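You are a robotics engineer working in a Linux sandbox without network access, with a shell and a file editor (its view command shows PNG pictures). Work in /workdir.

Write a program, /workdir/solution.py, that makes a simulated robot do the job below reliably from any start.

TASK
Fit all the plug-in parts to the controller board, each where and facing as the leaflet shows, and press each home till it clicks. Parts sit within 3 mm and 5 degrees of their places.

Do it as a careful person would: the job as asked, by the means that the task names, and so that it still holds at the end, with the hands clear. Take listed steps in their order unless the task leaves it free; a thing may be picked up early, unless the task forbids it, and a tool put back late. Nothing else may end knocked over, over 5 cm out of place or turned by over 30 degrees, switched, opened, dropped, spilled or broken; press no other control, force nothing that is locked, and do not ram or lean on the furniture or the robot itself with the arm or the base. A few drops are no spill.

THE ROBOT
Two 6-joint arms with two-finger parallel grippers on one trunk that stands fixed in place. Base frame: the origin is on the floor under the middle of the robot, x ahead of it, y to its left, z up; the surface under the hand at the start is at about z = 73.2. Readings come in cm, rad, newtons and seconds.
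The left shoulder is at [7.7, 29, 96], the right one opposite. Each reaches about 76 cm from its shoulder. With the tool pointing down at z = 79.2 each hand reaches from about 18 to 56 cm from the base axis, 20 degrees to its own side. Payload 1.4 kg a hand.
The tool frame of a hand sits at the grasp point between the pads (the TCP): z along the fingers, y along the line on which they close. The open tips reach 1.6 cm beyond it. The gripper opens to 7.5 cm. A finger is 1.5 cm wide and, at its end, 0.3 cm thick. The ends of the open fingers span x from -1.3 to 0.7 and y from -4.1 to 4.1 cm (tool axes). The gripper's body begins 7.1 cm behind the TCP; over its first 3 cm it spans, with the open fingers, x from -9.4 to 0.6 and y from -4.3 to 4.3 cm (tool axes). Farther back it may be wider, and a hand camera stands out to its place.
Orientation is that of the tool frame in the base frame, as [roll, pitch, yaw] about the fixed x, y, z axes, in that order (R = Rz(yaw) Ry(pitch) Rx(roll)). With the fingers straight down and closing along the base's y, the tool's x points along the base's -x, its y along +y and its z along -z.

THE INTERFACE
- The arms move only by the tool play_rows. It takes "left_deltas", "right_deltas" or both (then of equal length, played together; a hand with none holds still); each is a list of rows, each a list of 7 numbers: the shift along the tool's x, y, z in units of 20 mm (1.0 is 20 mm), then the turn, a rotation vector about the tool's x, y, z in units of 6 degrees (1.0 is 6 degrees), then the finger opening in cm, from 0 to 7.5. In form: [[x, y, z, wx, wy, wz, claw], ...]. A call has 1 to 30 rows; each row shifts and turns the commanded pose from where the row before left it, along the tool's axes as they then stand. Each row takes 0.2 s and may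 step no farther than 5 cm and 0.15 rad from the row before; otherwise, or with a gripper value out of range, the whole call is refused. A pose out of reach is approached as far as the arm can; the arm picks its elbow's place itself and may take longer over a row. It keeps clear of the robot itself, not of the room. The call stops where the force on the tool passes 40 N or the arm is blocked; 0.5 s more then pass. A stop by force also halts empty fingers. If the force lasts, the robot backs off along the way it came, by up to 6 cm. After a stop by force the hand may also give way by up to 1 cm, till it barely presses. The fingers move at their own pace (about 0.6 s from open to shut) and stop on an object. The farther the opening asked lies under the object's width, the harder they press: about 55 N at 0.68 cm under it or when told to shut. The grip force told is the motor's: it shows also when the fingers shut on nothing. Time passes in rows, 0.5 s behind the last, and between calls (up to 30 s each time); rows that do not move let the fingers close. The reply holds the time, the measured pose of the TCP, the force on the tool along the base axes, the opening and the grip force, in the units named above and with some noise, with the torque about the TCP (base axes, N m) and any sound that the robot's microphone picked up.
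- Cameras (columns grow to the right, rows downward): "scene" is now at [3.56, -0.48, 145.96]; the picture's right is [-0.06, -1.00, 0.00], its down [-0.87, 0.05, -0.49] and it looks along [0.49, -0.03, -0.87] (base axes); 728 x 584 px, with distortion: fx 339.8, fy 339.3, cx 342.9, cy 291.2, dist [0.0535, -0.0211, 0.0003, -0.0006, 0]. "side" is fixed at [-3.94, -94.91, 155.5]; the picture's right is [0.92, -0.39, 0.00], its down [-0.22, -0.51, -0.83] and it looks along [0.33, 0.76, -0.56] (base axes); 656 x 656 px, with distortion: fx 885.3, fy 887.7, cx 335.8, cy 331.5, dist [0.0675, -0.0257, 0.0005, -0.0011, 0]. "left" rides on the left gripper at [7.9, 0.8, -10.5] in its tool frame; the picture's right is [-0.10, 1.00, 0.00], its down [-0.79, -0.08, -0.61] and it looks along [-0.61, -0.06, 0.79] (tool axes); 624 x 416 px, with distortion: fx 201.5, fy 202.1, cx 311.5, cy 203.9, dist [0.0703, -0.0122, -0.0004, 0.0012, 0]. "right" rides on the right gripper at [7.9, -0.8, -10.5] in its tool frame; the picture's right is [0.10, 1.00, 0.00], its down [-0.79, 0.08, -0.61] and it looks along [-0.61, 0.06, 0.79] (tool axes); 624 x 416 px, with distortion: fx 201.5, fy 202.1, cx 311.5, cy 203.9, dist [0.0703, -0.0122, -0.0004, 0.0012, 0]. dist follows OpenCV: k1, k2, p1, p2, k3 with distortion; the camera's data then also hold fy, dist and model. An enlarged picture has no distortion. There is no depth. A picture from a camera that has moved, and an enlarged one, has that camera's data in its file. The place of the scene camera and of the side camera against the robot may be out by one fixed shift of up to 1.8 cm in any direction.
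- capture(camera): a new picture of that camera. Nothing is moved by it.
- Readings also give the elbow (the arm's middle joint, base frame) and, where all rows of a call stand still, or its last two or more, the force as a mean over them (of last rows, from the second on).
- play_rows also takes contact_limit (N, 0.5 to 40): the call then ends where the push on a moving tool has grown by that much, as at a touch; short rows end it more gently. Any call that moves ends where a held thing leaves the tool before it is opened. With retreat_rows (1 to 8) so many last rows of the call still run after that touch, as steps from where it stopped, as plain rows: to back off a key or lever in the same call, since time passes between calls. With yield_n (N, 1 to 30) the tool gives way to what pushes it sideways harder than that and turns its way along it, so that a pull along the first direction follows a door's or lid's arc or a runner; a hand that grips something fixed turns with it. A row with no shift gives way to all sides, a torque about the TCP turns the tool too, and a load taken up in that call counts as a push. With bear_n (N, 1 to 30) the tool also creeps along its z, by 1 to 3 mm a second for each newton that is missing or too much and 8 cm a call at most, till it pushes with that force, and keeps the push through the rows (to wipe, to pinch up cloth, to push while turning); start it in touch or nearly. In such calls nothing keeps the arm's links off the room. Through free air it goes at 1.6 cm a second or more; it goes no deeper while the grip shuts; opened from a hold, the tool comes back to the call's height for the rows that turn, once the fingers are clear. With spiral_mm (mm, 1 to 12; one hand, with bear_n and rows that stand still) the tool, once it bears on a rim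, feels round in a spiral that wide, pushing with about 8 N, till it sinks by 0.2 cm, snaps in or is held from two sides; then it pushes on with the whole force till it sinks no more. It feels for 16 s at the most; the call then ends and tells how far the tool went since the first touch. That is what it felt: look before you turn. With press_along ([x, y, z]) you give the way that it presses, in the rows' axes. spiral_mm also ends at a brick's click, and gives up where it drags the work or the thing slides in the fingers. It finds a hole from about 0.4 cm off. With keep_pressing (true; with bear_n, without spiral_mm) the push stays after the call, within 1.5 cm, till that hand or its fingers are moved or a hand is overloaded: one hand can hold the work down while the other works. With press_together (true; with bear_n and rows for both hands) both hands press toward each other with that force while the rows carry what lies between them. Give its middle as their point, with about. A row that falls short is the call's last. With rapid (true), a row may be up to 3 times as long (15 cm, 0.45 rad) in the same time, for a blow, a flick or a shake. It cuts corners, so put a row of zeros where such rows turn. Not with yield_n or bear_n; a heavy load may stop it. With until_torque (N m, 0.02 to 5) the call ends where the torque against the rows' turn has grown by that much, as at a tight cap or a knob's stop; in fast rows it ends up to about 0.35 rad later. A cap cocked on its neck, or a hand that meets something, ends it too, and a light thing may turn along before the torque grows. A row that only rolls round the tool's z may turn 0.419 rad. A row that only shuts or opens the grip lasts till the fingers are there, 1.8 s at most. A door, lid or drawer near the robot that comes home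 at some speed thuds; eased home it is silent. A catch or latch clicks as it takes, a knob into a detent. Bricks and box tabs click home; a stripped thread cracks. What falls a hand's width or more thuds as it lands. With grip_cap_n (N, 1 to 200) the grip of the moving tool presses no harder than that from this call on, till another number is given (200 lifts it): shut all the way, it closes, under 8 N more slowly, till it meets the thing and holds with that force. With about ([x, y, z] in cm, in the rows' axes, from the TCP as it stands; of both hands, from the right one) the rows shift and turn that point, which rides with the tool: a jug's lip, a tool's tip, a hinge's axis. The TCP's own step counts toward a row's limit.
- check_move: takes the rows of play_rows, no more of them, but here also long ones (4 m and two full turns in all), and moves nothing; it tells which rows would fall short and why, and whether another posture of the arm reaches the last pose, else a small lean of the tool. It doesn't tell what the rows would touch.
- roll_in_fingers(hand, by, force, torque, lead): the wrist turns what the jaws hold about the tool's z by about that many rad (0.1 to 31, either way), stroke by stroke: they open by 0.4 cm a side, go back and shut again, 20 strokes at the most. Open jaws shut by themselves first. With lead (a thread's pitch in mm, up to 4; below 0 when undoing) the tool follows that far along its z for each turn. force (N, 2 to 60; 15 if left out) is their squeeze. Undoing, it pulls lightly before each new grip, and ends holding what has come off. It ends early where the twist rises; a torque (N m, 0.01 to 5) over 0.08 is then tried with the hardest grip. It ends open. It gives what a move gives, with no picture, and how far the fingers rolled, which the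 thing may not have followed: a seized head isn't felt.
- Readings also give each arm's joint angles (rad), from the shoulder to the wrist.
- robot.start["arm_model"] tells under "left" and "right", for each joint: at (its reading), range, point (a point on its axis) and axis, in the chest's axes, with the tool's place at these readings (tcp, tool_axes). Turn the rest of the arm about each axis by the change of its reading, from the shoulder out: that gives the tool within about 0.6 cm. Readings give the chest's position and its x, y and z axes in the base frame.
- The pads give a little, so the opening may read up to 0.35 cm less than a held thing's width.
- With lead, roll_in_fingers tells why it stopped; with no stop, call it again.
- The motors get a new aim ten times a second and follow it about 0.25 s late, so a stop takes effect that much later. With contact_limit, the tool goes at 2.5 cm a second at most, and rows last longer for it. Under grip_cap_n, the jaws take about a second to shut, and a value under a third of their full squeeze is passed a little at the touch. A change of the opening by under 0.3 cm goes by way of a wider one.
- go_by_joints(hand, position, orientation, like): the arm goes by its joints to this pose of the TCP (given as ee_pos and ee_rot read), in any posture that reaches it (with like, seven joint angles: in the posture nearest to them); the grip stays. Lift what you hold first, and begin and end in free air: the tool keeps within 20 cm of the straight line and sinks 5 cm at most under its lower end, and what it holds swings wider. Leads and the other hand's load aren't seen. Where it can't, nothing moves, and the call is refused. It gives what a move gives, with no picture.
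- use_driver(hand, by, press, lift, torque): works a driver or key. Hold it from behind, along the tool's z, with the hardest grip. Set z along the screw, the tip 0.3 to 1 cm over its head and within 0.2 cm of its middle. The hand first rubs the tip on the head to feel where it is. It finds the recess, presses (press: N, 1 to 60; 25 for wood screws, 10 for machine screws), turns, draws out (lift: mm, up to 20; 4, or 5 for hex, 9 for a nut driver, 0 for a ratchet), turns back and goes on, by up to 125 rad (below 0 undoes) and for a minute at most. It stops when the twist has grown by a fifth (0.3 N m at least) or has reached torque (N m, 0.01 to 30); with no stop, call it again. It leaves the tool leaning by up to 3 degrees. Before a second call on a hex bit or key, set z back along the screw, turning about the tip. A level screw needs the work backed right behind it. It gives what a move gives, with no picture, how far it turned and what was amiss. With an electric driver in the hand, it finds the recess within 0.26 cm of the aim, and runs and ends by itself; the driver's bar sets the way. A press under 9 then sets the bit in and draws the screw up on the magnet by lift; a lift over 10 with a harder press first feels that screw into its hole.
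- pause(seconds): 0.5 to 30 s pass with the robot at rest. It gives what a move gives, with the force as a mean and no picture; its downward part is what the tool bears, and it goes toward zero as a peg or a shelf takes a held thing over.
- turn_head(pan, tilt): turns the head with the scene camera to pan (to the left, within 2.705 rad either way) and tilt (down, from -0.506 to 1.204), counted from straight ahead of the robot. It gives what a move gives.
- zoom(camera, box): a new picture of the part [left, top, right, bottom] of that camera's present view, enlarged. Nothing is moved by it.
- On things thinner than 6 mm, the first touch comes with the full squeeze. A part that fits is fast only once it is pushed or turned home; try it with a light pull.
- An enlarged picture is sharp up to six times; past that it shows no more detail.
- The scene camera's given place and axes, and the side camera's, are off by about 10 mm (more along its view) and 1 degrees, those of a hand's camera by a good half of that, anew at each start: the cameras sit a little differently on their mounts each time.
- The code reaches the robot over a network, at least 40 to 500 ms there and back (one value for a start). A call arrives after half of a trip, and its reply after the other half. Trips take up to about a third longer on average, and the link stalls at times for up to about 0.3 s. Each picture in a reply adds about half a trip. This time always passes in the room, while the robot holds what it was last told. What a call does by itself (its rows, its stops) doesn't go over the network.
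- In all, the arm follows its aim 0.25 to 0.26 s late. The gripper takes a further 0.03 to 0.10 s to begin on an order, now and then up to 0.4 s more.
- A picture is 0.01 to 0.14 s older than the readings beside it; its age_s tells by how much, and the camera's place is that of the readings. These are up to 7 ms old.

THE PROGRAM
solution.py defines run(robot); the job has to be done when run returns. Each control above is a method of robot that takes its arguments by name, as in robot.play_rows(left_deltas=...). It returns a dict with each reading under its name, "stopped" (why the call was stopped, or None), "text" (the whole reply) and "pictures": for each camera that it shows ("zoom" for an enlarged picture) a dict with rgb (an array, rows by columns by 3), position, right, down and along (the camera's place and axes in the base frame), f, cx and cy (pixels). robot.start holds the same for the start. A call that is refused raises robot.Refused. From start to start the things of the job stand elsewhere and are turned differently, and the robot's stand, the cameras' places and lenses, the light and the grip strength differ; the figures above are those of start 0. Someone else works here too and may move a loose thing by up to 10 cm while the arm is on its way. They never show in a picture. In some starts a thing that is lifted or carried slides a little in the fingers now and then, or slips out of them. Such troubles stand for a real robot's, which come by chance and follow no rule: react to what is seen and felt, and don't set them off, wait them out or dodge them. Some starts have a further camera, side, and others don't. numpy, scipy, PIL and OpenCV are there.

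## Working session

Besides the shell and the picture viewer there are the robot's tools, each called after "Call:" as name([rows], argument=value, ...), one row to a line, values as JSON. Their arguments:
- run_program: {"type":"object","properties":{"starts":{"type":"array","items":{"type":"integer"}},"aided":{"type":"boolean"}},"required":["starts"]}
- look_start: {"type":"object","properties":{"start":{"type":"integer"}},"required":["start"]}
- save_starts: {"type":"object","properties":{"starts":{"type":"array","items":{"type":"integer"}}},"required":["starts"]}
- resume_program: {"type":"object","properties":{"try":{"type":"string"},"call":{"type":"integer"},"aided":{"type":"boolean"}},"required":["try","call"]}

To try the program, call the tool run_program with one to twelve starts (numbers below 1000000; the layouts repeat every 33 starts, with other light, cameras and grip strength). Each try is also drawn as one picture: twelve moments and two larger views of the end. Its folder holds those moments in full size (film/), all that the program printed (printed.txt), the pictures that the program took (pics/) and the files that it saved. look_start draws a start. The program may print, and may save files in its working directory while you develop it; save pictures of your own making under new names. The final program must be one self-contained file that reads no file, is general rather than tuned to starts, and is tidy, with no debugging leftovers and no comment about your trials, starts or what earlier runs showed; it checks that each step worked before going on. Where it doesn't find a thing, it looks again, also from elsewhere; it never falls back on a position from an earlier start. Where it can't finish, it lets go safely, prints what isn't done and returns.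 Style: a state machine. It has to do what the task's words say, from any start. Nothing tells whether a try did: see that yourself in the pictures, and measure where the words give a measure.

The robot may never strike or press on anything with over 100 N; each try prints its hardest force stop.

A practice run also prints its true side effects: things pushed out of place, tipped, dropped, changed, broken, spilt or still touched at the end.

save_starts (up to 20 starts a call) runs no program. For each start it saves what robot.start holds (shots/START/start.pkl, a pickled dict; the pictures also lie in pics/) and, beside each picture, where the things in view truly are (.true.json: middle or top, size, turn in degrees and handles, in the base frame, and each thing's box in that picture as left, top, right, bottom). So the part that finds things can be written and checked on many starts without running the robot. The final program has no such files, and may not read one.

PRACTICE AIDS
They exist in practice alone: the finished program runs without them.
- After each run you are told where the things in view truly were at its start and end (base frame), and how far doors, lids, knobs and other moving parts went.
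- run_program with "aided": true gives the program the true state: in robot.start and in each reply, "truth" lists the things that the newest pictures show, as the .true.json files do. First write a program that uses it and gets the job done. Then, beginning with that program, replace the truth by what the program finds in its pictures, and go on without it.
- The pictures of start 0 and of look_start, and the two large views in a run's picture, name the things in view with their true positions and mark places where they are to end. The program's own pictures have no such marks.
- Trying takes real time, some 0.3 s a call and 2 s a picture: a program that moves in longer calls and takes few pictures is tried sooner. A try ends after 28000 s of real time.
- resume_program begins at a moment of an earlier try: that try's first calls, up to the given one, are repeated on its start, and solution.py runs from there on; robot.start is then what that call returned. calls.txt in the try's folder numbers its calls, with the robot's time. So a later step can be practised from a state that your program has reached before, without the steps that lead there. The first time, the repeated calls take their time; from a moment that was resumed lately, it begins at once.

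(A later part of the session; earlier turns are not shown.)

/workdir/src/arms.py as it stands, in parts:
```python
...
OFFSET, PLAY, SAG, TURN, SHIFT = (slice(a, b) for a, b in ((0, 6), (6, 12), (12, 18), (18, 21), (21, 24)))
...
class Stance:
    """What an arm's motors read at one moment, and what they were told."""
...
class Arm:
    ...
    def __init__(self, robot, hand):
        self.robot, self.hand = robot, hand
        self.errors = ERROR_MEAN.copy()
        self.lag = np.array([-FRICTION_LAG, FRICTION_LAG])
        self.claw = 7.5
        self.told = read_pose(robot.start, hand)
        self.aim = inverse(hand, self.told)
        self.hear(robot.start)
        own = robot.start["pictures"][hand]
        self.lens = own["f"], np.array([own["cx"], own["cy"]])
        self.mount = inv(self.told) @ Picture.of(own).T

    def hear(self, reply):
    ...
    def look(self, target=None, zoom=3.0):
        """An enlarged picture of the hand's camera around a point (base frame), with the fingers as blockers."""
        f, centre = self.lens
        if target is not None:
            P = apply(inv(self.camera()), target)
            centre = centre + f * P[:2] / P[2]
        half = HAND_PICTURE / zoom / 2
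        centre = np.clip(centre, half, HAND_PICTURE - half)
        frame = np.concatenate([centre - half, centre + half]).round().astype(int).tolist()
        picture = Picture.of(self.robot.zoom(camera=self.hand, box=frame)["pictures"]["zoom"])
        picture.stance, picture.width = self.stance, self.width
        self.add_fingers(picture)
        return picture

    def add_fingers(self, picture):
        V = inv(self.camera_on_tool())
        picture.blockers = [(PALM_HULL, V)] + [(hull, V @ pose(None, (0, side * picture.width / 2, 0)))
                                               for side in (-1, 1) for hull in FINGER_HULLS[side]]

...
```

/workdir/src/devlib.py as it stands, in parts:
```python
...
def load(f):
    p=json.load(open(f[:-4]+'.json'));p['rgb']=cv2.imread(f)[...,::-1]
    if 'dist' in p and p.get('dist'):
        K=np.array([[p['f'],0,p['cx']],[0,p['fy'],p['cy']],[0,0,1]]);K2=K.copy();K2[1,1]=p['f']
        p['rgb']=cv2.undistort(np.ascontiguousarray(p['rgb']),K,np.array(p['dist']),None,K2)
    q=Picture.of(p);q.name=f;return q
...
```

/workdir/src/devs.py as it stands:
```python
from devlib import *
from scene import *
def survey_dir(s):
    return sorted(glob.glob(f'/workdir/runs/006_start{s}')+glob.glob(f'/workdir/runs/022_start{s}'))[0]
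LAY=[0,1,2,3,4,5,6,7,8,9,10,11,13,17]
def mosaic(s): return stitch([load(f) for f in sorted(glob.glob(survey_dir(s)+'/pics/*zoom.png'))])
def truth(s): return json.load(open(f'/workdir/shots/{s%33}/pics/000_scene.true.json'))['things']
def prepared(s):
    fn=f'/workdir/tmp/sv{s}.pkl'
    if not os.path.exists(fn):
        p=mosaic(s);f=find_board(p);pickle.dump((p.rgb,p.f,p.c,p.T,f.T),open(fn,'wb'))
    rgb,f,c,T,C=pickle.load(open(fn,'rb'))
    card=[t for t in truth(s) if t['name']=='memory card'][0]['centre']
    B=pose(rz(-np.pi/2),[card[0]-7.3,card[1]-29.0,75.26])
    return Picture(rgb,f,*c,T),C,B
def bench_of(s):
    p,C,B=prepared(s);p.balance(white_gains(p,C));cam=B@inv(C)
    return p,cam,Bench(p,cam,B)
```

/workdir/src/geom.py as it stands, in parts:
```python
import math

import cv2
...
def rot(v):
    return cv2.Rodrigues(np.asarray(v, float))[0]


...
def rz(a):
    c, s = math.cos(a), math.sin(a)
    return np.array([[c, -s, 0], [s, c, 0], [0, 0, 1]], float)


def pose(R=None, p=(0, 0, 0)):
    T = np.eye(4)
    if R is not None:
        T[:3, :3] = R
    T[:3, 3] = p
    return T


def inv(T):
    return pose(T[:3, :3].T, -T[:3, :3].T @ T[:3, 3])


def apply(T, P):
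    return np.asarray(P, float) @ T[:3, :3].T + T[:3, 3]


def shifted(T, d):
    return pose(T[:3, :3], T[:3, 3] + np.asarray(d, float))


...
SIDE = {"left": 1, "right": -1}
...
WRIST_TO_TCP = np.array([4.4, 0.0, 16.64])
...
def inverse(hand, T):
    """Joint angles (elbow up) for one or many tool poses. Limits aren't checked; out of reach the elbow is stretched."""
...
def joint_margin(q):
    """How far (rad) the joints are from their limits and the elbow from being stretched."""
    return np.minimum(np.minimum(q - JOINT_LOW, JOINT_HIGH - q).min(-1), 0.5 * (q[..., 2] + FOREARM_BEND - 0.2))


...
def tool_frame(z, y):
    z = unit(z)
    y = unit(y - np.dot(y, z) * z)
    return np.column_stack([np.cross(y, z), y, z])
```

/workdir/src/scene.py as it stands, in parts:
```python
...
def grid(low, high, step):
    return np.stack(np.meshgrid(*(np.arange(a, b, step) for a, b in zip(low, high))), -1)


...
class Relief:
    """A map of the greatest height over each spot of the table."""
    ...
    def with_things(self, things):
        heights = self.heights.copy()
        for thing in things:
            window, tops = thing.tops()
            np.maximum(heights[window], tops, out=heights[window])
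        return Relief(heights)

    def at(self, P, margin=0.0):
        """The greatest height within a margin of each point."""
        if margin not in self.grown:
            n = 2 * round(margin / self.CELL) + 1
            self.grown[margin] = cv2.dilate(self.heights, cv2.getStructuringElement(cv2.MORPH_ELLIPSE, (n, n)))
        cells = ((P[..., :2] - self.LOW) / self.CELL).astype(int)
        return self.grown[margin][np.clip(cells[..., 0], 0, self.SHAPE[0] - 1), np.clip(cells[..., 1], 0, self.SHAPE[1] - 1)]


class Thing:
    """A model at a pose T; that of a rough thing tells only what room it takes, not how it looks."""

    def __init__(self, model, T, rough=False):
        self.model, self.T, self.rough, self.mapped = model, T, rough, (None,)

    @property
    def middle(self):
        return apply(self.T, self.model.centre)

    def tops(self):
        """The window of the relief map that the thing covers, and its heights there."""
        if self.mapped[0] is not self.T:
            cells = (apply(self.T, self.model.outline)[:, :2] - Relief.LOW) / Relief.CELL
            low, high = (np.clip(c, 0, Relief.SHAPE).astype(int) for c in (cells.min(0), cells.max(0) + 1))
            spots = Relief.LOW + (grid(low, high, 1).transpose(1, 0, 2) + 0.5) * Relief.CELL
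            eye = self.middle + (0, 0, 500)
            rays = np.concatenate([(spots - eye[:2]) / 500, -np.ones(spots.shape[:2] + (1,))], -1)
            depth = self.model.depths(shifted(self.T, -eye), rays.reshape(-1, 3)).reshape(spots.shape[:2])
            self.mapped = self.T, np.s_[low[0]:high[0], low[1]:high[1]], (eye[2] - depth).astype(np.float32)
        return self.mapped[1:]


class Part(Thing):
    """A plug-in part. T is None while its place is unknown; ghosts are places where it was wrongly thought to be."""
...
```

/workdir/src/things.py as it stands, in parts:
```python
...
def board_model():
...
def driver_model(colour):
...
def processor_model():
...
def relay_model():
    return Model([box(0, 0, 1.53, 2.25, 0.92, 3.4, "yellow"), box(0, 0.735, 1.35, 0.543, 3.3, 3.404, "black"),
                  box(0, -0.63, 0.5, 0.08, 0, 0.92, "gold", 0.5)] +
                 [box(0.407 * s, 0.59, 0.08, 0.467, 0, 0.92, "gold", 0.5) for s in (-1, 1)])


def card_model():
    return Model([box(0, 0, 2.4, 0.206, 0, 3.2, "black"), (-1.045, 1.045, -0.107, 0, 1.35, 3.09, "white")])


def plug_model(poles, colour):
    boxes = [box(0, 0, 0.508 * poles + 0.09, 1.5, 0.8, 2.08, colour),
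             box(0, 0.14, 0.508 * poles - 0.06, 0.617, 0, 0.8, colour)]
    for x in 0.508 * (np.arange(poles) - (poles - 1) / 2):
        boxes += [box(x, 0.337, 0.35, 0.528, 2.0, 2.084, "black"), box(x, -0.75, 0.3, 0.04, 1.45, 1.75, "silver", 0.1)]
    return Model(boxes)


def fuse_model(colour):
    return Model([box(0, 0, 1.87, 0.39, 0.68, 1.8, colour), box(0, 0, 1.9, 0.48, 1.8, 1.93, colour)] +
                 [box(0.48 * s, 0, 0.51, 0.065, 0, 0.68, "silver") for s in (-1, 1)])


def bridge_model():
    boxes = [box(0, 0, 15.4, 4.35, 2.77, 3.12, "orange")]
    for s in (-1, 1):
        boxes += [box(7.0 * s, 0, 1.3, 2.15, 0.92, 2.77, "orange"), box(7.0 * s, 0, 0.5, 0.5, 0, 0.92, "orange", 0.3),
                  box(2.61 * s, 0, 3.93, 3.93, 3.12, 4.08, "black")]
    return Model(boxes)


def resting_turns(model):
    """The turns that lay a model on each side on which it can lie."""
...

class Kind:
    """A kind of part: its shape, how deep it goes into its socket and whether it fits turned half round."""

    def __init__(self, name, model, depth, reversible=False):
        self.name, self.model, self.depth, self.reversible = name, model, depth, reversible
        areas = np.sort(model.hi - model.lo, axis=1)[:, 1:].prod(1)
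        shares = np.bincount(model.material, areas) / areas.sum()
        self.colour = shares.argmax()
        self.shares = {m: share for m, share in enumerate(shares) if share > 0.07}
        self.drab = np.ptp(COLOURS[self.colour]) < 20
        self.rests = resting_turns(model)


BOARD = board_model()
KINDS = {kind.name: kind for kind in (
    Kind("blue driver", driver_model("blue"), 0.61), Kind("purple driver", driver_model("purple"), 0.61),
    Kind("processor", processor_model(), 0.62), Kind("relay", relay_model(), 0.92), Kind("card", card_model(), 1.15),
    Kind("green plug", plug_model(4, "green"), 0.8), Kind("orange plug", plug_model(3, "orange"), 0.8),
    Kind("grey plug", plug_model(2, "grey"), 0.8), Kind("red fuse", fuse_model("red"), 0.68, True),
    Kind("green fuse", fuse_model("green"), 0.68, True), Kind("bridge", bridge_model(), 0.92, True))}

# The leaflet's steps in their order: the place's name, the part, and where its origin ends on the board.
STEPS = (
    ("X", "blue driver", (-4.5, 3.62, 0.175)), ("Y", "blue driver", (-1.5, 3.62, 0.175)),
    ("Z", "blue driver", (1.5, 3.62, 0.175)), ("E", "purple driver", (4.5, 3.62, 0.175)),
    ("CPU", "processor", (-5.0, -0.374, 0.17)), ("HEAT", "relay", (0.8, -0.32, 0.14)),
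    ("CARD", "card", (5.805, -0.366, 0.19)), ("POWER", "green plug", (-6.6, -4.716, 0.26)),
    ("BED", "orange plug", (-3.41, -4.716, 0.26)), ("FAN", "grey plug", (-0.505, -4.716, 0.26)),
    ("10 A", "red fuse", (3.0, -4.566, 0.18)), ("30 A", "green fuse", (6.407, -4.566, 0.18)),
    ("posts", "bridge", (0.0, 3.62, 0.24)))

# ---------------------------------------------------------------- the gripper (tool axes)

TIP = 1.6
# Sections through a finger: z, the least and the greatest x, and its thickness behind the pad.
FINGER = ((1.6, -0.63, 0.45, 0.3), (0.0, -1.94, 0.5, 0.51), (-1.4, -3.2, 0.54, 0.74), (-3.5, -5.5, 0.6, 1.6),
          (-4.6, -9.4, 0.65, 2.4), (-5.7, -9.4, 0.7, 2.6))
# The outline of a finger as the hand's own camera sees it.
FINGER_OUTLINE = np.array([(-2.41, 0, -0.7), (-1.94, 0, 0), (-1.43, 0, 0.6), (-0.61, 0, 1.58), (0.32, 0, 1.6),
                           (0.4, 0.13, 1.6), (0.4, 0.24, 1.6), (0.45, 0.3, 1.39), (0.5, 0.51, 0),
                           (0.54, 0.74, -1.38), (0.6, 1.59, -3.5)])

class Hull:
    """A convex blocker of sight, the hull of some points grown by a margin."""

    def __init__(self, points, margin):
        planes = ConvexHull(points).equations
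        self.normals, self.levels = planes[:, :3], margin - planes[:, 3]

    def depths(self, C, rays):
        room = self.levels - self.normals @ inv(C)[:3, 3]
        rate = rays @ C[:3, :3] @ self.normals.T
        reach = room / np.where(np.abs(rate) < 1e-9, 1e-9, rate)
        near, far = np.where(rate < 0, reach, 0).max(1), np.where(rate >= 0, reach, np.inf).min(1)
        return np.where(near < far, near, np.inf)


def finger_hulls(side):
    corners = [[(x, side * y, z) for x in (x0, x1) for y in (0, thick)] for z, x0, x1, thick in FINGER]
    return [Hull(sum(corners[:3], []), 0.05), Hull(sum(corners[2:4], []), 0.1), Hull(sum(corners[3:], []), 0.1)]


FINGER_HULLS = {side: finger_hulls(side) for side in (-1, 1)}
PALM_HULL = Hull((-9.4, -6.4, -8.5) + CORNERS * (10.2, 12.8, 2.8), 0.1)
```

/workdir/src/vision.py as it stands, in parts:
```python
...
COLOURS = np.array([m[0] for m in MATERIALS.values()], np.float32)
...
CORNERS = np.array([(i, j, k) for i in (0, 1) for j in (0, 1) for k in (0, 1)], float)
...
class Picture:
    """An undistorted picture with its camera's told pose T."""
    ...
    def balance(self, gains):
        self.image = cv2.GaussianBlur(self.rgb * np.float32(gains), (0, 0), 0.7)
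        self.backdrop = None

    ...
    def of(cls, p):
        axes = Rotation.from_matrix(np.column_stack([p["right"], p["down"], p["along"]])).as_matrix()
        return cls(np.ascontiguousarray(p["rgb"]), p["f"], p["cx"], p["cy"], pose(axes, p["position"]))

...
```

View /workdir/tmp/m.jpg

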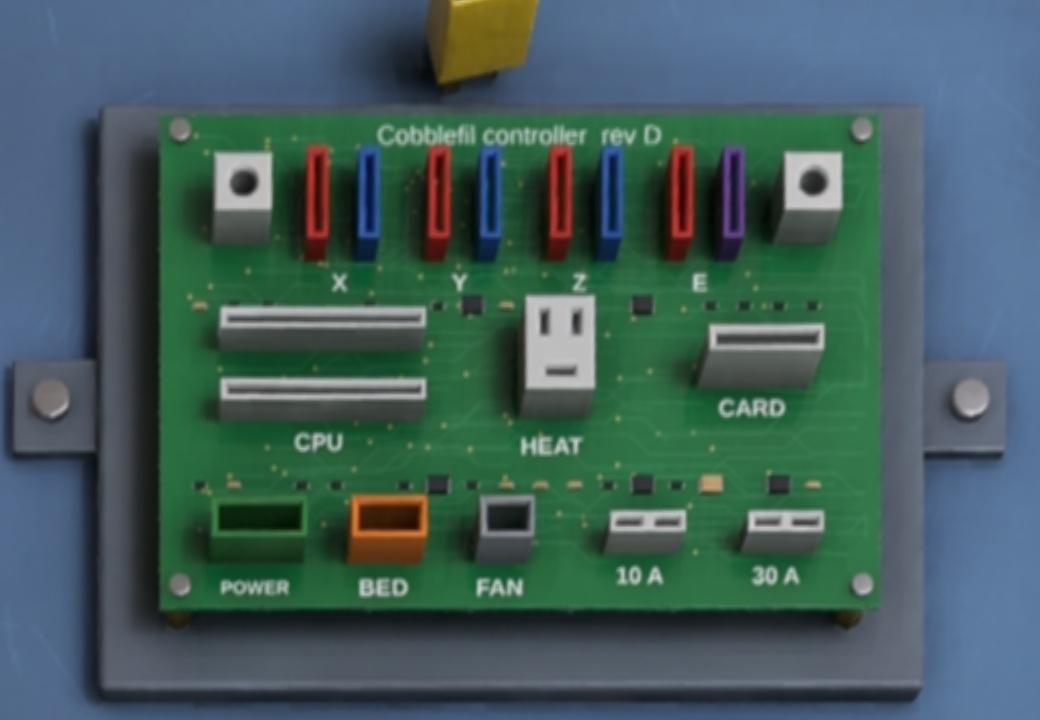

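```bash
cd /workdir; python3 - <<'E'
s=open('src/things.py').read()
a=s.index('class Kind:');b=s.index('# The leaflet')
s=s[:a]+'''class Kind:
    """A kind of part: its shape, how deep it goes into its socket and where it may be gripped.

    A grip is a box (x0, x1, y0, y1, z0, z1) and the axes along which the fingers may close on it."""

    def __init__(self, name, model, depth, grips, reversible=False):
        self.name, self.model, self.depth, self.grips, self.reversible = name, model, depth, grips, reversible
        areas = np.sort(model.hi - model.lo, axis=1)[:, 1:].prod(1)
        shares = np.bincount(model.material, areas) / areas.sum()
        self.colour = shares.argmax()
        self.shares = {m: share for m, share in enumerate(shares) if share > 0.07}
        self.drab = np.ptp(COLOURS[self.colour]) < 20
        self.rests = resting_turns(model)
        self.feet = model.corners[model.corners[:, 2] < 0.01]
        self.stands = np.ptp(self.feet[:, 1]) > 0.4


def driver_kind(colour):
    return Kind(colour + " driver", driver_model(colour), 0.61,
                [((-0.4, 0.7, -0.69, 0.69, 1.15, 2.32), (0, 1)), ((-0.7575, 0.7575, -1.015, 1.015, 0.55, 1.1), (0, 1))])


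def plug_kind(poles, colour):
    half = 0.254 * poles + 0.045
    return Kind(colour + " plug", plug_model(poles, colour), 0.8, [((-half, half, -0.75, 0.75, 0.8, 2.08), (0, 1))])


def fuse_kind(colour):
    return Kind(colour + " fuse", fuse_model(colour), 0.68, [((-0.95, 0.95, -0.24, 0.24, 0.68, 1.93), (0, 1))], True)


BOARD = board_model()
STANDOFFS = np.array([(8.5 * s, 5.65 * t) for s in (-1, 1) for t in (-1, 1)])
KINDS = {kind.name: kind for kind in (
    driver_kind("blue"), driver_kind("purple"),
    Kind("processor", processor_model(), 0.62,
         [((-2.01, 0.78, -0.83, 0.83, 1.03, 1.79), (1,)), ((-2.0, 2.0, -1.055, 1.055, 0.55, 1.03), (1,))]),
    Kind("relay", relay_model(), 0.92, [((-0.765, 0.765, -1.125, 1.125, 0.92, 3.4), (0, 1))]),
    Kind("card", card_model(), 1.15, [((-1.2, 1.2, -0.107, 0.107, 0.0, 3.2), (0, 1))]),
    plug_kind(4, "green"), plug_kind(3, "orange"), plug_kind(2, "grey"), fuse_kind("red"), fuse_kind("green"),
    Kind("bridge", bridge_model(), 0.92,
         [((-5.2, 5.2, -2.175, 2.175, 2.77, 3.12), (1,))] +
         [((x - 1.965, x + 1.965, -1.965, 1.965, 3.12, 4.08), (1,)) for x in (-2.61, 2.61)], True))}

'''+s[b:]
a=s.index('class Hull:')
s=s[:a]+'''class Hull:
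    """The convex hull of some points, grown by a margin."""

    def __init__(self, points, margin=0.0):
        planes = np.unique(ConvexHull(points).equations.round(4), axis=0)
        self.normals, self.levels = planes[:, :3], margin - planes[:, 3]

    def depths(self, C, rays):
        room = self.levels - self.normals @ inv(C)[:3, 3]
        rate = rays @ C[:3, :3] @ self.normals.T
        reach = room / np.where(np.abs(rate) < 1e-9, 1e-9, rate)
        near, far = np.where(rate < 0, reach, 0).max(1), np.where(rate >= 0, reach, np.inf).min(1)
        return np.where(near < far, near, np.inf)

    def gap(self, x, y, z):
        """About how far points lie outside."""
        gap = -np.inf
        for (a, b, c), level in zip(self.normals.tolist(), self.levels.tolist()):
            gap = np.maximum(gap, a * x + b * y + c * z - level)
        return gap


def finger_hulls(side):
    corners = [[(x, side * y, z) for x in (x0, x1) for y in (0, thick)] for z, x0, x1, thick in FINGER]
    return [Hull(sum(corners[:3], []), 0.04), Hull(sum(corners[2:4], []), 0.1), Hull(sum(corners[3:], []), 0.1)]


def finger_section(z):
    """A finger's least and greatest x and its thickness at z."""
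    table = np.array(FINGER)[::-1]
    return [np.interp(z, table[:, 0], table[:, k]) for k in (1, 2, 3)]


def finger_points(levels, spacing):
    """Points on both fingers, as x, y, z and the side (-1 or 1) to which they move with the opening."""
    points = []
    for z in levels:
        x0, x1, thick = finger_section(z)
        points += [(x, side * y, z, side) for x in np.linspace(x0, x1, int((x1 - x0) / spacing) + 2)
                   for y in (0, thick) for side in (-1, 1)]
    return np.array(points, np.float32)


def ring(x, z, radius):
    return np.array([(x + radius * math.cos(a), radius * math.sin(a), z) for a in np.arange(8) * math.pi / 4])


FINGER_HULLS = {side: finger_hulls(side) for side in (-1, 1)}
PALM = np.array([(x, y, z) for x in np.linspace(-9.4, 0.7, 7) for y in np.linspace(-4.5, 4.5, 6) for z in (-5.7, -8.5)])
WRIST = np.vstack([ring(-4.4, -12, 2.9), ring(-4.4, -16.5, 4.5), ring(-4.4, -21, 4.5)])
CAMERA_BLOCK = np.vstack([(6.7, -2.2, -13.2) + CORNERS * (3.0, 4.4, 3.2), [(3.5, -1.5, -9.5), (3.5, 1.5, -9.5)]])
BODY_HULLS = [Hull(points, 0.1) for points in (PALM, WRIST, CAMERA_BLOCK)]
TIP_POINTS = finger_points((1.6, 1.25, 0.8, 0.3, -0.4, -1.4), 0.42)
BODY_POINTS = np.vstack([finger_points((-2.4, -3.5, -4.6), 1.6),
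                         np.pad(np.vstack([PALM, WRIST, CAMERA_BLOCK]), ((0, 0), (0, 1)))]).astype(np.float32)
CAMERA_PLACE = np.array([7.9, 0.0, -10.5])
'''
open('src/things.py','w').write(s)
s=open('src/arms.py').read()
s=s.replace("[(PALM_HULL, V)]","[(BODY_HULLS[0], V)]")
s=s.replace('''        self.mount = inv(self.told) @ Picture.of(own).T
''','''        self.mount = self.told_mount = inv(self.told) @ Picture.of(own).T
        self.gains = 1.0
''')
s=s.replace('''        picture.stance, picture.width = self.stance, self.width
''','''        picture.balance(self.gains)
        self.stance = Stance(self.hand, inverse(self.hand, picture.T @ inv(self.told_mount)), self.aim)
        picture.stance, picture.width = self.stance, self.width
''')
open('src/arms.py','w').write(s)
E
cat > src/plan.py <<'E'
from finder import *

# ---------------------------------------------------------------- grasps

BACK_OFF = 4.5


class Grasps:
    """Ways to hold a part: the tool's pose G in the part's frame, the middle of the pads' contact there,
    the width held, how poor the hold is, and a family number shared by those that are turned alike."""

    def __init__(self, G, contact, width, cost, family):
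        self.G, self.contact, self.width, self.cost, self.family = G, contact, width, cost, family

    def __len__(self):
        return len(self.G)

    def __getitem__(self, index):
        return Grasps(*(a[index] for a in (self.G, self.contact, self.width, self.cost, self.family)))

    def at(self, G):
        """This single grasp with the tool at another pose."""
        return Grasps(G[None], self.contact, self.width, self.cost, self.family)


def placed_points(T, width, points):
    """The x, y and z of gripper points for each of several tool poses and openings."""
    T = T.astype(np.float32)
    spread = T[:, :3, 1:2] * np.asarray(width, np.float32).reshape(-1, 1, 1) / 2
    return (np.concatenate([T[:, :3, :3], spread], 2) @ points.T + T[:, :3, 3:]).transpose(1, 0, 2)


def tip_places(low, high, axis, R):
    """Places of the TCP for gripping a box along an axis with the tool turned by R, more and less deep."""
    lead = max((k for k in range(3) if k != axis), key=lambda k: abs(R[k, 2]))
    side, way = 3 - axis - lead, np.sign(R[lead, 2])
    corner = max(way * (R[lead, 0] * x + R[lead, 2] * TIP) for x in FINGER[0][1:3])
    pad = R[side] @ (-0.2, 0, TIP - 0.3)
    near = (low if way > 0 else high)[lead]
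    extent = high[lead] - low[lead]
    depths = np.unique(np.minimum((0.5, 0.72, 1.0, 1.35), extent - 0.08 if extent > 0.4 else 0.6))
    places = np.zeros((len(depths), 5, 3))
    places[..., axis] = (low[axis] + high[axis]) / 2
    places[..., lead] = near + way * (depths[:, None] - corner)
    places[..., side] = np.linspace(low[side] - 0.1, high[side] + 0.1, 5) - pad
    return places.reshape(-1, 3)


@functools.lru_cache(None)
def grasps_of(kind):
    pad = np.array([(x, 0, z) for z in np.arange(TIP - 0.04, -0.3, -0.08) for x in np.arange(*finger_section(z)[:2], 0.08)])
    found = []
    for spans, axes in kind.grips:
        low, high = np.array(spans[::2]), np.array(spans[1::2])
        for axis, step, flip in itertools.product(axes, range(24), (-1, 1)):
            across = np.eye(3)[axis]
            R = tool_frame(rot(step * math.pi / 12 * across) @ (0, 0, -1), flip * across)
            for place in tip_places(low, high, axis, R):
                touching = pad @ R.T + place
                touching = touching[np.all((touching > low) & (touching < high), axis=1)]
                area = len(touching) * 0.08 ** 2
                if area > 0.17:
                    found.append((pose(R, place), touching.mean(0), high[axis] - low[axis], 0.25 / min(area, 1.6),
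                                  48 * axis + 2 * step + (flip > 0)))
    grasps = Grasps(*map(np.array, zip(*found)))
    x, y, z = placed_points(grasps.G, grasps.width + 0.1, np.vstack([TIP_POINTS, BODY_POINTS]))
    clear = np.ones(len(grasps), bool)
    for (x0, y0, z0), (x1, y1, z1) in zip(kind.model.lo, kind.model.hi):
        if min(x1 - x0, y1 - y0) > 0.1:
            clear &= ~((x > x0) & (x < x1) & (y > y0) & (y < y1) & (z > z0) & (z < z1)).any(1)
    return grasps[clear]


def reach_costs(arm, T):
    """How awkward tool poses are for an arm, the way back from them included; infinite out of its reach."""
    behind = T @ pose(None, (0, 0, -BACK_OFF))
    margin = np.minimum(*(joint_margin(arm.solve(P) - arm.errors[OFFSET]) for P in (T, behind)))
    return np.where(margin > 0.025, 0.05 / np.maximum(margin, 0.025), np.inf)


def clearance(relief, T, width, points, margin):
    """How high the lowest of some gripper points is above what lies within a margin of it, for each tool pose."""
    x, y, z = placed_points(T, width, points)
    return (z - relief.heights_at(x, y, margin)).min(1)


def opening_for(relief, T, width):
    """The widest opening around a part that there is room for."""
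    for spare in (1.3, 1.0, 0.75):
        if clearance(relief, T[None], width + spare, TIP_POINTS, 0.3)[0] > -0.1:
            return min(width + spare, 7.5)
    return width + 0.5


# ---------------------------------------------------------------- passing a part from hand to hand

GIVER_SPARE, TAKER_SPARE = 0.6, 0.9
MEETING_TURNS = Rotation.random(4000, random_state=0).as_matrix()


def gripper_gaps(giver, taker, points):
    """For each pair of grasps: the gap between the giver's gripper and some points of the taker's."""
    T = (np.linalg.inv(giver.G)[:, None] @ taker.G).reshape(-1, 4, 4)
    held = np.repeat(giver.width, len(taker)).astype(np.float32)[:, None]
    swept = points.copy()
    swept[:, 1] += np.where(np.abs(points[:, 1]) > 0, points[:, 3] * TAKER_SPARE / 2, 0)
    x, y, z = placed_points(T, np.tile(taker.width, len(giver)), swept)
    beside = np.abs(y) - held / 2
    beside -= np.clip(beside, 0, GIVER_SPARE / 2)
    gaps = [hull.gap(x, beside, z) for hull in FINGER_HULLS[1][:1 if points is TIP_POINTS else 3]]
    if points is not TIP_POINTS:
        gaps += [hull.gap(x, y, z) for hull in BODY_HULLS]
    return np.min([gap.min(1) for gap in gaps], axis=0).reshape(len(giver), len(taker))


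def share_in_sight(model, watcher, holder):
    """How much of a part the camera of one grasp sees past the gripper of another."""
    V = inv(shifted(pose(tool_frame((-0.5, 0, 0.87), (0, 1, 0))), CAMERA_PLACE + (0, 0, -2))) @ inv(watcher.G[0])
    P = apply(V, (model.outline + model.centre) / 2)
    C = V @ holder.G[0]
    hulls = [(hull, C) for hull in BODY_HULLS] + [(hull, C @ pose(None, (0, side * holder.width[0] / 2, 0)))
                                                  for side in (-1, 1) for hull in FINGER_HULLS[side]]
    return np.mean(np.min([hull.depths(place, P / P[:, 2:]) for hull, place in hulls], axis=0) > P[:, 2] - 1.5)


# ---------------------------------------------------------------- what to do next with a part

class Plan:
    """An arm, its grasp, and what it does with the part then: "fit", "put" or "pass" it, with the part at the pose T."""

    def __init__(self, cost=np.inf, arm=None, grasp=None, action=None, T=None, taker=None, taken=None):
        self.cost, self.arm, self.grasp, self.action, self.T = cost, arm, grasp, action, T
        self.taker, self.taken = taker, taken


def cheapest(plans):
    return min(plans, key=lambda plan: plan.cost, default=Plan())


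class Planner:
    """Finds the easiest way of bringing a part to one of its seats, or just out of the way if it isn't due."""

    PUTTING, PASSING = 2.0, 3.0

    def __init__(self, arms, bench, part, others, seats, due):
        self.arms, self.bench, self.part, self.seats, self.due = arms, bench, part, seats, due
        self.relief = bench.relief.with_things(others)
        self.seat_relief = self.relief if due else bench.relief
        self.grasps = grasps_of(part.kind)
        self.fitting = {arm: self.fit_costs(arm, self.grasps).min(0) for arm in arms}
        self.stages, self.rests, self.meetings = {}, {}, {}

    def costs(self, arm, grasps, T, relief=None):
        """How awkward each grasp is for an arm with the part at the pose T; infinite where it can't be had."""
        relief = relief or self.relief
        tools, costs = T @ grasps.G, np.full(len(grasps), np.inf)
        k = np.flatnonzero((tools[:, 2, 2] < -0.55) & (np.abs(tools[:, 2, 1]) < 0.66))
        costs[k] = grasps.cost[k] + reach_costs(arm, tools[k])
        k = k[np.isfinite(costs[k])]
        k = k[clearance(relief, tools[k], grasps.width[k], BODY_POINTS, 0.8) > 0.4]
        tools, (x, y, z) = tools[k], placed_points(tools[k], grasps.width[k], TIP_POINTS)
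        gaps = [(z - relief.heights_at(x, y, margin)).min(1) for margin in (0.1, 0.3, 0.6)]
        sight = CAMERA_PLACE - (0, 0, TIP)
        slant = np.arccos(np.clip(tools[:, 2, :3] @ sight / np.linalg.norm(sight), -1, 1))
        found = costs[k] + 0.8 * np.arccos(-np.maximum(tools[:, 2, 2], -1)) ** 2 + 1.2 * (slant - 0.82) ** 2
        found += np.where(gaps[0] > 0.03, 0, np.where(gaps[0] > -0.25, 4, np.inf)) + 1.2 * (gaps[1] < 0.03) + 0.3 * (gaps[2] < 0.03)
        found += 0.1 * np.linalg.norm((grasps.contact[k] - self.part.model.centre) @ T[:2, :3].T, axis=1)
        costs[:] = np.inf
        costs[k] = found
        return costs

    def fit_costs(self, arm, grasps):
        """The costs of pressing the part into each of its seats."""
        off_centre = np.linalg.norm(grasps.contact[:, :2] - self.part.kind.feet.mean(0)[:2], axis=1)
        edge_on = (np.abs(grasps.G[:, 1, 1]) > 0.7) * (not self.part.kind.stands)
        extra = 0.4 * off_centre + 0.3 * edge_on + 1.0 * np.arccos(np.clip(-grasps.G[:, 2, 2], -1, 1)) ** 2
        return np.array([self.costs(arm, grasps, shifted(seat, (0, 0, -0.25)), self.seat_relief) + extra for seat in self.seats])

    def free_places(self, R):
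        """Poses in which the part, tilted by R and turned about the upright, lies free on the table."""
        model, bench = self.part.model, self.bench
        free = cv2.distanceTransform((self.relief.heights < bench.table + 0.05).astype(np.uint8), cv2.DIST_L2, 3)
        free = Relief(free * Relief.CELL)
        middles = apply(bench.board.T, np.pad(grid((-30, -17), (31, 16), 2.0).reshape(-1, 2), ((0, 0), (0, 1))))
        middles = middles[middles[:, 0] > 19]
        middles[:, 2] = bench.table - ((model.corners - model.centre) @ R[2]).min()
        body = np.vstack([(model.outline - model.centre) * (share, 1, 1) for share in (0, 0.33, 0.67, 1)])
        places = []
        for yaw in np.arange(8) * math.pi / 4:
            turn = rz(yaw) @ R
            room = free.at(middles[:, None] + body @ turn.T).min(1)
            for arm in self.arms:
                away = np.linalg.norm(middles[:, :2] - (31, 4 * SIDE[arm.hand]), axis=1)
                costs = np.where(room > 1.0, 2.0 / np.clip(room, 1, 5) + 0.03 * away, np.inf)
                costs += 0.2 * (middles[:, 1] * SIDE[arm.hand] < 0)
                for _ in range(2):
                    k = costs.argmin()
                    if np.isfinite(costs[k]):
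                        places.append((costs[k], pose(turn, middles[k] - turn @ model.centre)))
                    costs = np.where(np.linalg.norm(middles - middles[k], axis=1) < 9, np.inf, costs)
        return places

    def stages_for(self, rest):
        """Free places for one way of resting, each with its grasps' costs and the cost of going on from there."""
        if rest not in self.stages:
            self.stages[rest] = []
            for cost, T in self.free_places(self.part.kind.rests[rest]):
                costs = {arm: self.costs(arm, self.grasps, T) for arm in self.arms}
                onward = 12.0
                for arm, other in (self.arms, self.arms[::-1]):
                    passing = costs[arm].min() + self.PASSING + 1 + min(self.fitting[other].min(), self.PUTTING + 4)
                    onward = min(onward, (costs[arm] + self.fitting[arm]).min(), passing if rest else np.inf)
                self.stages[rest].append((T, costs, self.PUTTING + cost + onward))
        return self.stages[rest]

    def usable_rests(self, T):
        """The ways of resting to consider for a part that lay or lies at the pose T."""
        kind = self.part.kind
        nearest = int(np.argmax([rest[2] @ T[2, :3] for rest in kind.rests]))
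        flattest = 1 + int(np.argmin([np.ptp(kind.model.corners @ rest[2]) for rest in kind.rests[1:]]))
        return {0, nearest} if kind.stands else {nearest or flattest, flattest}

    def put_costs(self, arm, grasps, rests):
        """For each grasp the least cost of putting the part down and going on, and the pose in which it does so."""
        stages = [stage for rest in rests for stage in self.stages_for(rest)]
        if not stages:
            return np.full(len(grasps), np.inf), [None] * len(grasps)
        costs = np.array([(known[arm] if grasps is self.grasps else self.costs(arm, grasps, T)) + onward
                          for T, known, onward in stages])
        return costs.min(0), [stages[k][0] for k in costs.argmin(0)]

    def meeting(self, giver, given, taker, taken):
        """The cost of the best pose of the part for passing it between two grasps, and that pose."""
        key = giver.hand, given.family[0], taken.family[0]
        if key not in self.meetings:
            model, found = self.part.model, [(np.inf, None)]
            for middle in ((29, 0, 13), (36, 0, 13), (30, 0, 19), (38, 0, 19), (34, 0, 26)):
                T = np.tile(np.eye(4), (len(MEETING_TURNS), 1, 1))
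                T[:, :3, :3] = MEETING_TURNS
                T[:, :3, 3] = middle - MEETING_TURNS @ model.centre + (0, 0, self.bench.table)
                A, B = T @ given.G[0], T @ taken.G[0]
                k = np.flatnonzero(((A - B)[:, 1] @ (*-WRIST_TO_TCP, 1)) * SIDE[giver.hand] > 13)
                costs = reach_costs(giver, A[k]) + reach_costs(taker, B[k]) + 0.03 * (middle[2] - 13)
                for i in np.argsort(costs)[:20]:
                    if clearance(self.relief, np.array([A[k[i]], B[k[i]]]), 5.0, BODY_POINTS, 2.0).min() > 2.5:
                        found.append((costs[i], T[k[i]]))
                        break
            self.meetings[key] = min(found, key=lambda f: f[0])
        return self.meetings[key]

    def passing(self, giver, grasps, before, taker, after, limit):
        """The best plan under a limit that passes the part on, given the costs before and after for each grasp."""
        def families(grasps, costs):
            groups = [np.flatnonzero((grasps.family == f) & np.isfinite(costs)) for f in np.unique(grasps.family[np.isfinite(costs)])]
            return [(costs[k].min(), grasps[k], costs[k]) for k in groups]

        pairs = [(a[0] + b[0] + self.PASSING, a[1:], b[1:]) for a in families(grasps, before) for b in families(self.grasps, after)
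                 if a[1].G[0, :3, 2] @ b[1].G[0, :3, 2] < 0.6]
        best = Plan(limit)
        for least, (given, cost_given), (taken, cost_taken) in sorted(pairs, key=lambda p: p[0])[:400]:
            if least + 0.7 > best.cost:
                break
            if gripper_gaps(given[:1], taken[:1], BODY_POINTS)[0, 0] < -0.8:
                continue
            gaps = gripper_gaps(given, taken, TIP_POINTS)
            costs = np.where(gaps > 0.03, 0.2 / (np.clip(gaps, 0, 0.5) + 0.05), np.inf) + cost_given[:, None] + cost_taken
            i, j = np.unravel_index(costs.argmin(), costs.shape)
            a, b, cost = given[[i]], taken[[j]], costs[i, j] + self.PASSING
            if cost + 0.3 > best.cost or gripper_gaps(a, b, BODY_POINTS)[0, 0] < 0.8:
                continue
            awkward, T = self.meeting(giver, a, taker, b)
            cost += awkward + 3.0 * (1 - share_in_sight(self.part.model, b, a))
            if cost < best.cost:
                best = Plan(cost, giver, a, "pass", T, taker, b)
        return best if best.arm else Plan()

    def plan(self, starts, lay):
        """The best plan. starts holds arms, grasps and the costs of getting them; lay is how the part last lay."""
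        plans = []
        for arm, grasps, before in starts if self.due else ():
            costs = self.fit_costs(arm, grasps) + before
            seat, k = np.unravel_index(costs.argmin(), costs.shape)
            plans.append(Plan(costs[seat, k], arm, grasps[[k]], "fit", self.seats[seat]))
        least = min(before.min() for _, _, before in starts) + min(costs.min() for costs in self.fitting.values())
        if cheapest(plans).cost < least + 3.0:
            return cheapest(plans)
        rests = self.usable_rests(lay)
        for arm, grasps, before in starts:
            costs, places = self.put_costs(arm, grasps, rests)
            k = np.argmin(costs + before)
            plans.append(Plan(costs[k] + before[k], arm, grasps[[k]], "put", places[k]))
        for arm, grasps, before in starts:
            taker = self.arms[arm is self.arms[0]]
            after = self.put_costs(taker, self.grasps, rests)[0]
            after = np.minimum(after, self.fitting[taker]) if self.due else after
            plans.append(self.passing(arm, grasps, before, taker, after, cheapest(plans).cost))
        return cheapest(plans)

    def pick_up(self, bias=None):
        """The best plan from where the part lies; bias(arm, grasps) gives further costs."""
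        T = self.part.T
        return self.plan([(arm, self.grasps, self.costs(arm, self.grasps, T) + (bias(arm, self.grasps) if bias else 0))
                          for arm in self.arms], T)

    def carry_on(self, arm, grasp, lay):
        """The best plan for the part in an arm's grasp."""
        return self.plan([(arm, grasp, np.zeros(1))], lay)
E
python3 - <<'E'
s=open('/workdir/src/geom.py').read()
s=s.replace("import math\n","import functools\nimport itertools\nimport math\n");open('/workdir/src/geom.py','w').write(s)
s=open('/workdir/src/scene.py').read()
a=s.index('    def at(self, P, margin');b=s.index('class Thing:')
s=s[:a]+'''    def heights_at(self, x, y, margin=0.0):
        """The greatest height within a margin of each spot."""
        if margin not in self.grown:
            n = 2 * round(margin / self.CELL) + 1
            self.grown[margin] = cv2.dilate(self.heights, cv2.getStructuringElement(cv2.MORPH_ELLIPSE, (n, n))).ravel()
        rows, columns = (np.clip((v - float(low)) / self.CELL, 0, n - 1).astype(np.int32)
                         for v, low, n in zip((x, y), self.LOW, self.SHAPE))
        return self.grown[margin][rows * self.SHAPE[1] + columns]

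    def at(self, P, margin=0.0):
        return self.heights_at(P[..., 0], P[..., 1], margin)


'''+s[b:]
open('/workdir/src/scene.py','w').write(s)
E
cat > tmp/p1.py <<'E'
import sys,time;sys.path.insert(0,'/workdir/src')
from devs import *
from plan import *
class A:
    def __init__(s,h): s.hand=h;s.errors=np.zeros(24)
    def solve(s,T): return inverse(s.hand,T)
arms=[A('left'),A('right')]
def gs(g):
    f=int(g.family[0]);ph=(f%48//2)*15;ph-=360*(ph>180)
    return '%s%+d%s tip%s c%.2f'%('xy'[f//48],ph,'-+'[f%2],apply(g.G[0],[-.09,0,1.6]).round(1).tolist(),g.cost[0])
def ps(p):
    if not np.isfinite(p.cost): return 'NONE'
    return '%.1f %s %s %s'%(p.cost,p.arm.hand[0],gs(p.grasp),p.action)+(' > '+gs(p.taken) if p.action=='pass' else '')+(' %s z%.1f'%(p.T[:2,3].round(),p.T[2,2]) if p.action!='fit' else '')
if __name__=='__main__':
  t0=time.time();print([len(grasps_of(k)) for k in KINDS.values()],len(TIP_POINTS),len(BODY_POINTS),time.time()-t0)
  for s in map(int,sys.argv[1:]):
    p,cam,b=bench_of(s);parts=[Part(KINDS[k]) for _,k,_ in STEPS]
    for q,T in zip(parts,pickle.load(open(f'/workdir/tmp/found{s}.pkl','rb'))): q.T=T
    def seats(i): 
        S=b.board.T@pose(None,STEPS[i][2]);return [S]+[S@pose(rz(np.pi))]*parts[i].kind.reversible
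    def go(i,due):
        q=parts[i]
        for n in range(4):
            t0=time.time();pl=Planner(arms,b,q,[o for o in parts if o is not q],seats(i),due);P=pl.pick_up();o=ps(P)
            while P.action=='pass' and len(o)<300: P=pl.carry_on(P.taker,P.taken,q.T);o+=' | '+ps(P)[:6]+str(P.action)
            print(s,STEPS[i][0],'' if due else 'aside','%.1fs'%(time.time()-t0),o)
            if not np.isfinite(P.cost): q.T=seats(i)[0] if due else q.T;return
            q.T=P.T
            if P.action=='fit' or not due: return
    for i,q in enumerate(parts):
        c=apply(inv(b.board.T)@q.T,q.model.corners)
        if ((np.abs(c[:,0])<9.3)&(np.abs(c[:,1])<6.4)).any(): go(i,False)
    for i in range(13): go(i,True)
E
python3 tmp/p1.py 0
```

```text
[1833, 1833, 652, 1806, 1270, 1794, 1792, 1788, 1400, 1400, 997] 160 190 1.5982277393341064
0 Z aside 0.3s 4.5 r y+15- tip[0.2, 0.0, 1.4] c0.24 put [30. -5.] z1.0
0 E aside 0.3s 5.6 l x+0+ tip[0.1, -0.7, 1.6] c0.62 put [30.  9.] z1.0
0 CPU aside 0.1s 5.2 l y+0+ tip[0.0, 0.0, 1.3] c0.41 put [30. 17.] z1.0
0 30 A aside 0.2s NONE
0 X  0.1s 1.0 l x+15- tip[0.1, -0.0, 1.4] c0.20 fit
0 Y  0.0s 1.9 l x+30- tip[0.1, 0.1, 1.5] c0.24 fit
0 Z  0.0s 1.0 r x+15- tip[0.1, -0.0, 1.4] c0.20 fit
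0 E  0.0s 0.9 r x+15- tip[0.1, -0.0, 1.4] c0.20 fit
0 CPU  0.0s 1.2 l y-15+ tip[0.1, 0.0, 1.2] c0.37 fit
0 HEAT  0.2s 3.8 r y-15+ tip[-0.0, 0.0, 2.2] c0.16 put [30. -3.] z1.0
0 HEAT  0.0s 0.8 r x+15- tip[0.0, -0.0, 2.2] c0.16 fit
0 CARD  0.0s 2.0 l y-30+ tip[0.1, 0.0, 2.1] c0.16 fit
0 POWER  0.0s 1.2 r x+15- tip[0.0, -0.0, 1.5] c0.34 fit
0 BED  0.5s 5.7 r x+150+ tip[0.0, 0.5, 1.2] c0.47 pass > y+0+ tip[-0.1, 0.0, 1.6] c0.39 [36. -1.] z0.2 | 0.7 l fit
0 FAN  0.0s 1.1 r x+0- tip[0.0, -0.1, 1.4] c0.26 fit
0 10 A  0.2s 6.2 r x-75- tip[0.0, -0.0, 1.0] c0.98 pass > y+15- tip[0.0, 0.0, 1.6] c0.57 [37. -0.] z0.7 | 1.2 l fit
0 30 A  0.1s NONE
0 posts  0.0s 2.7 r y-15+ tip[-1.6, 0.0, 3.3] c0.25 fit
```

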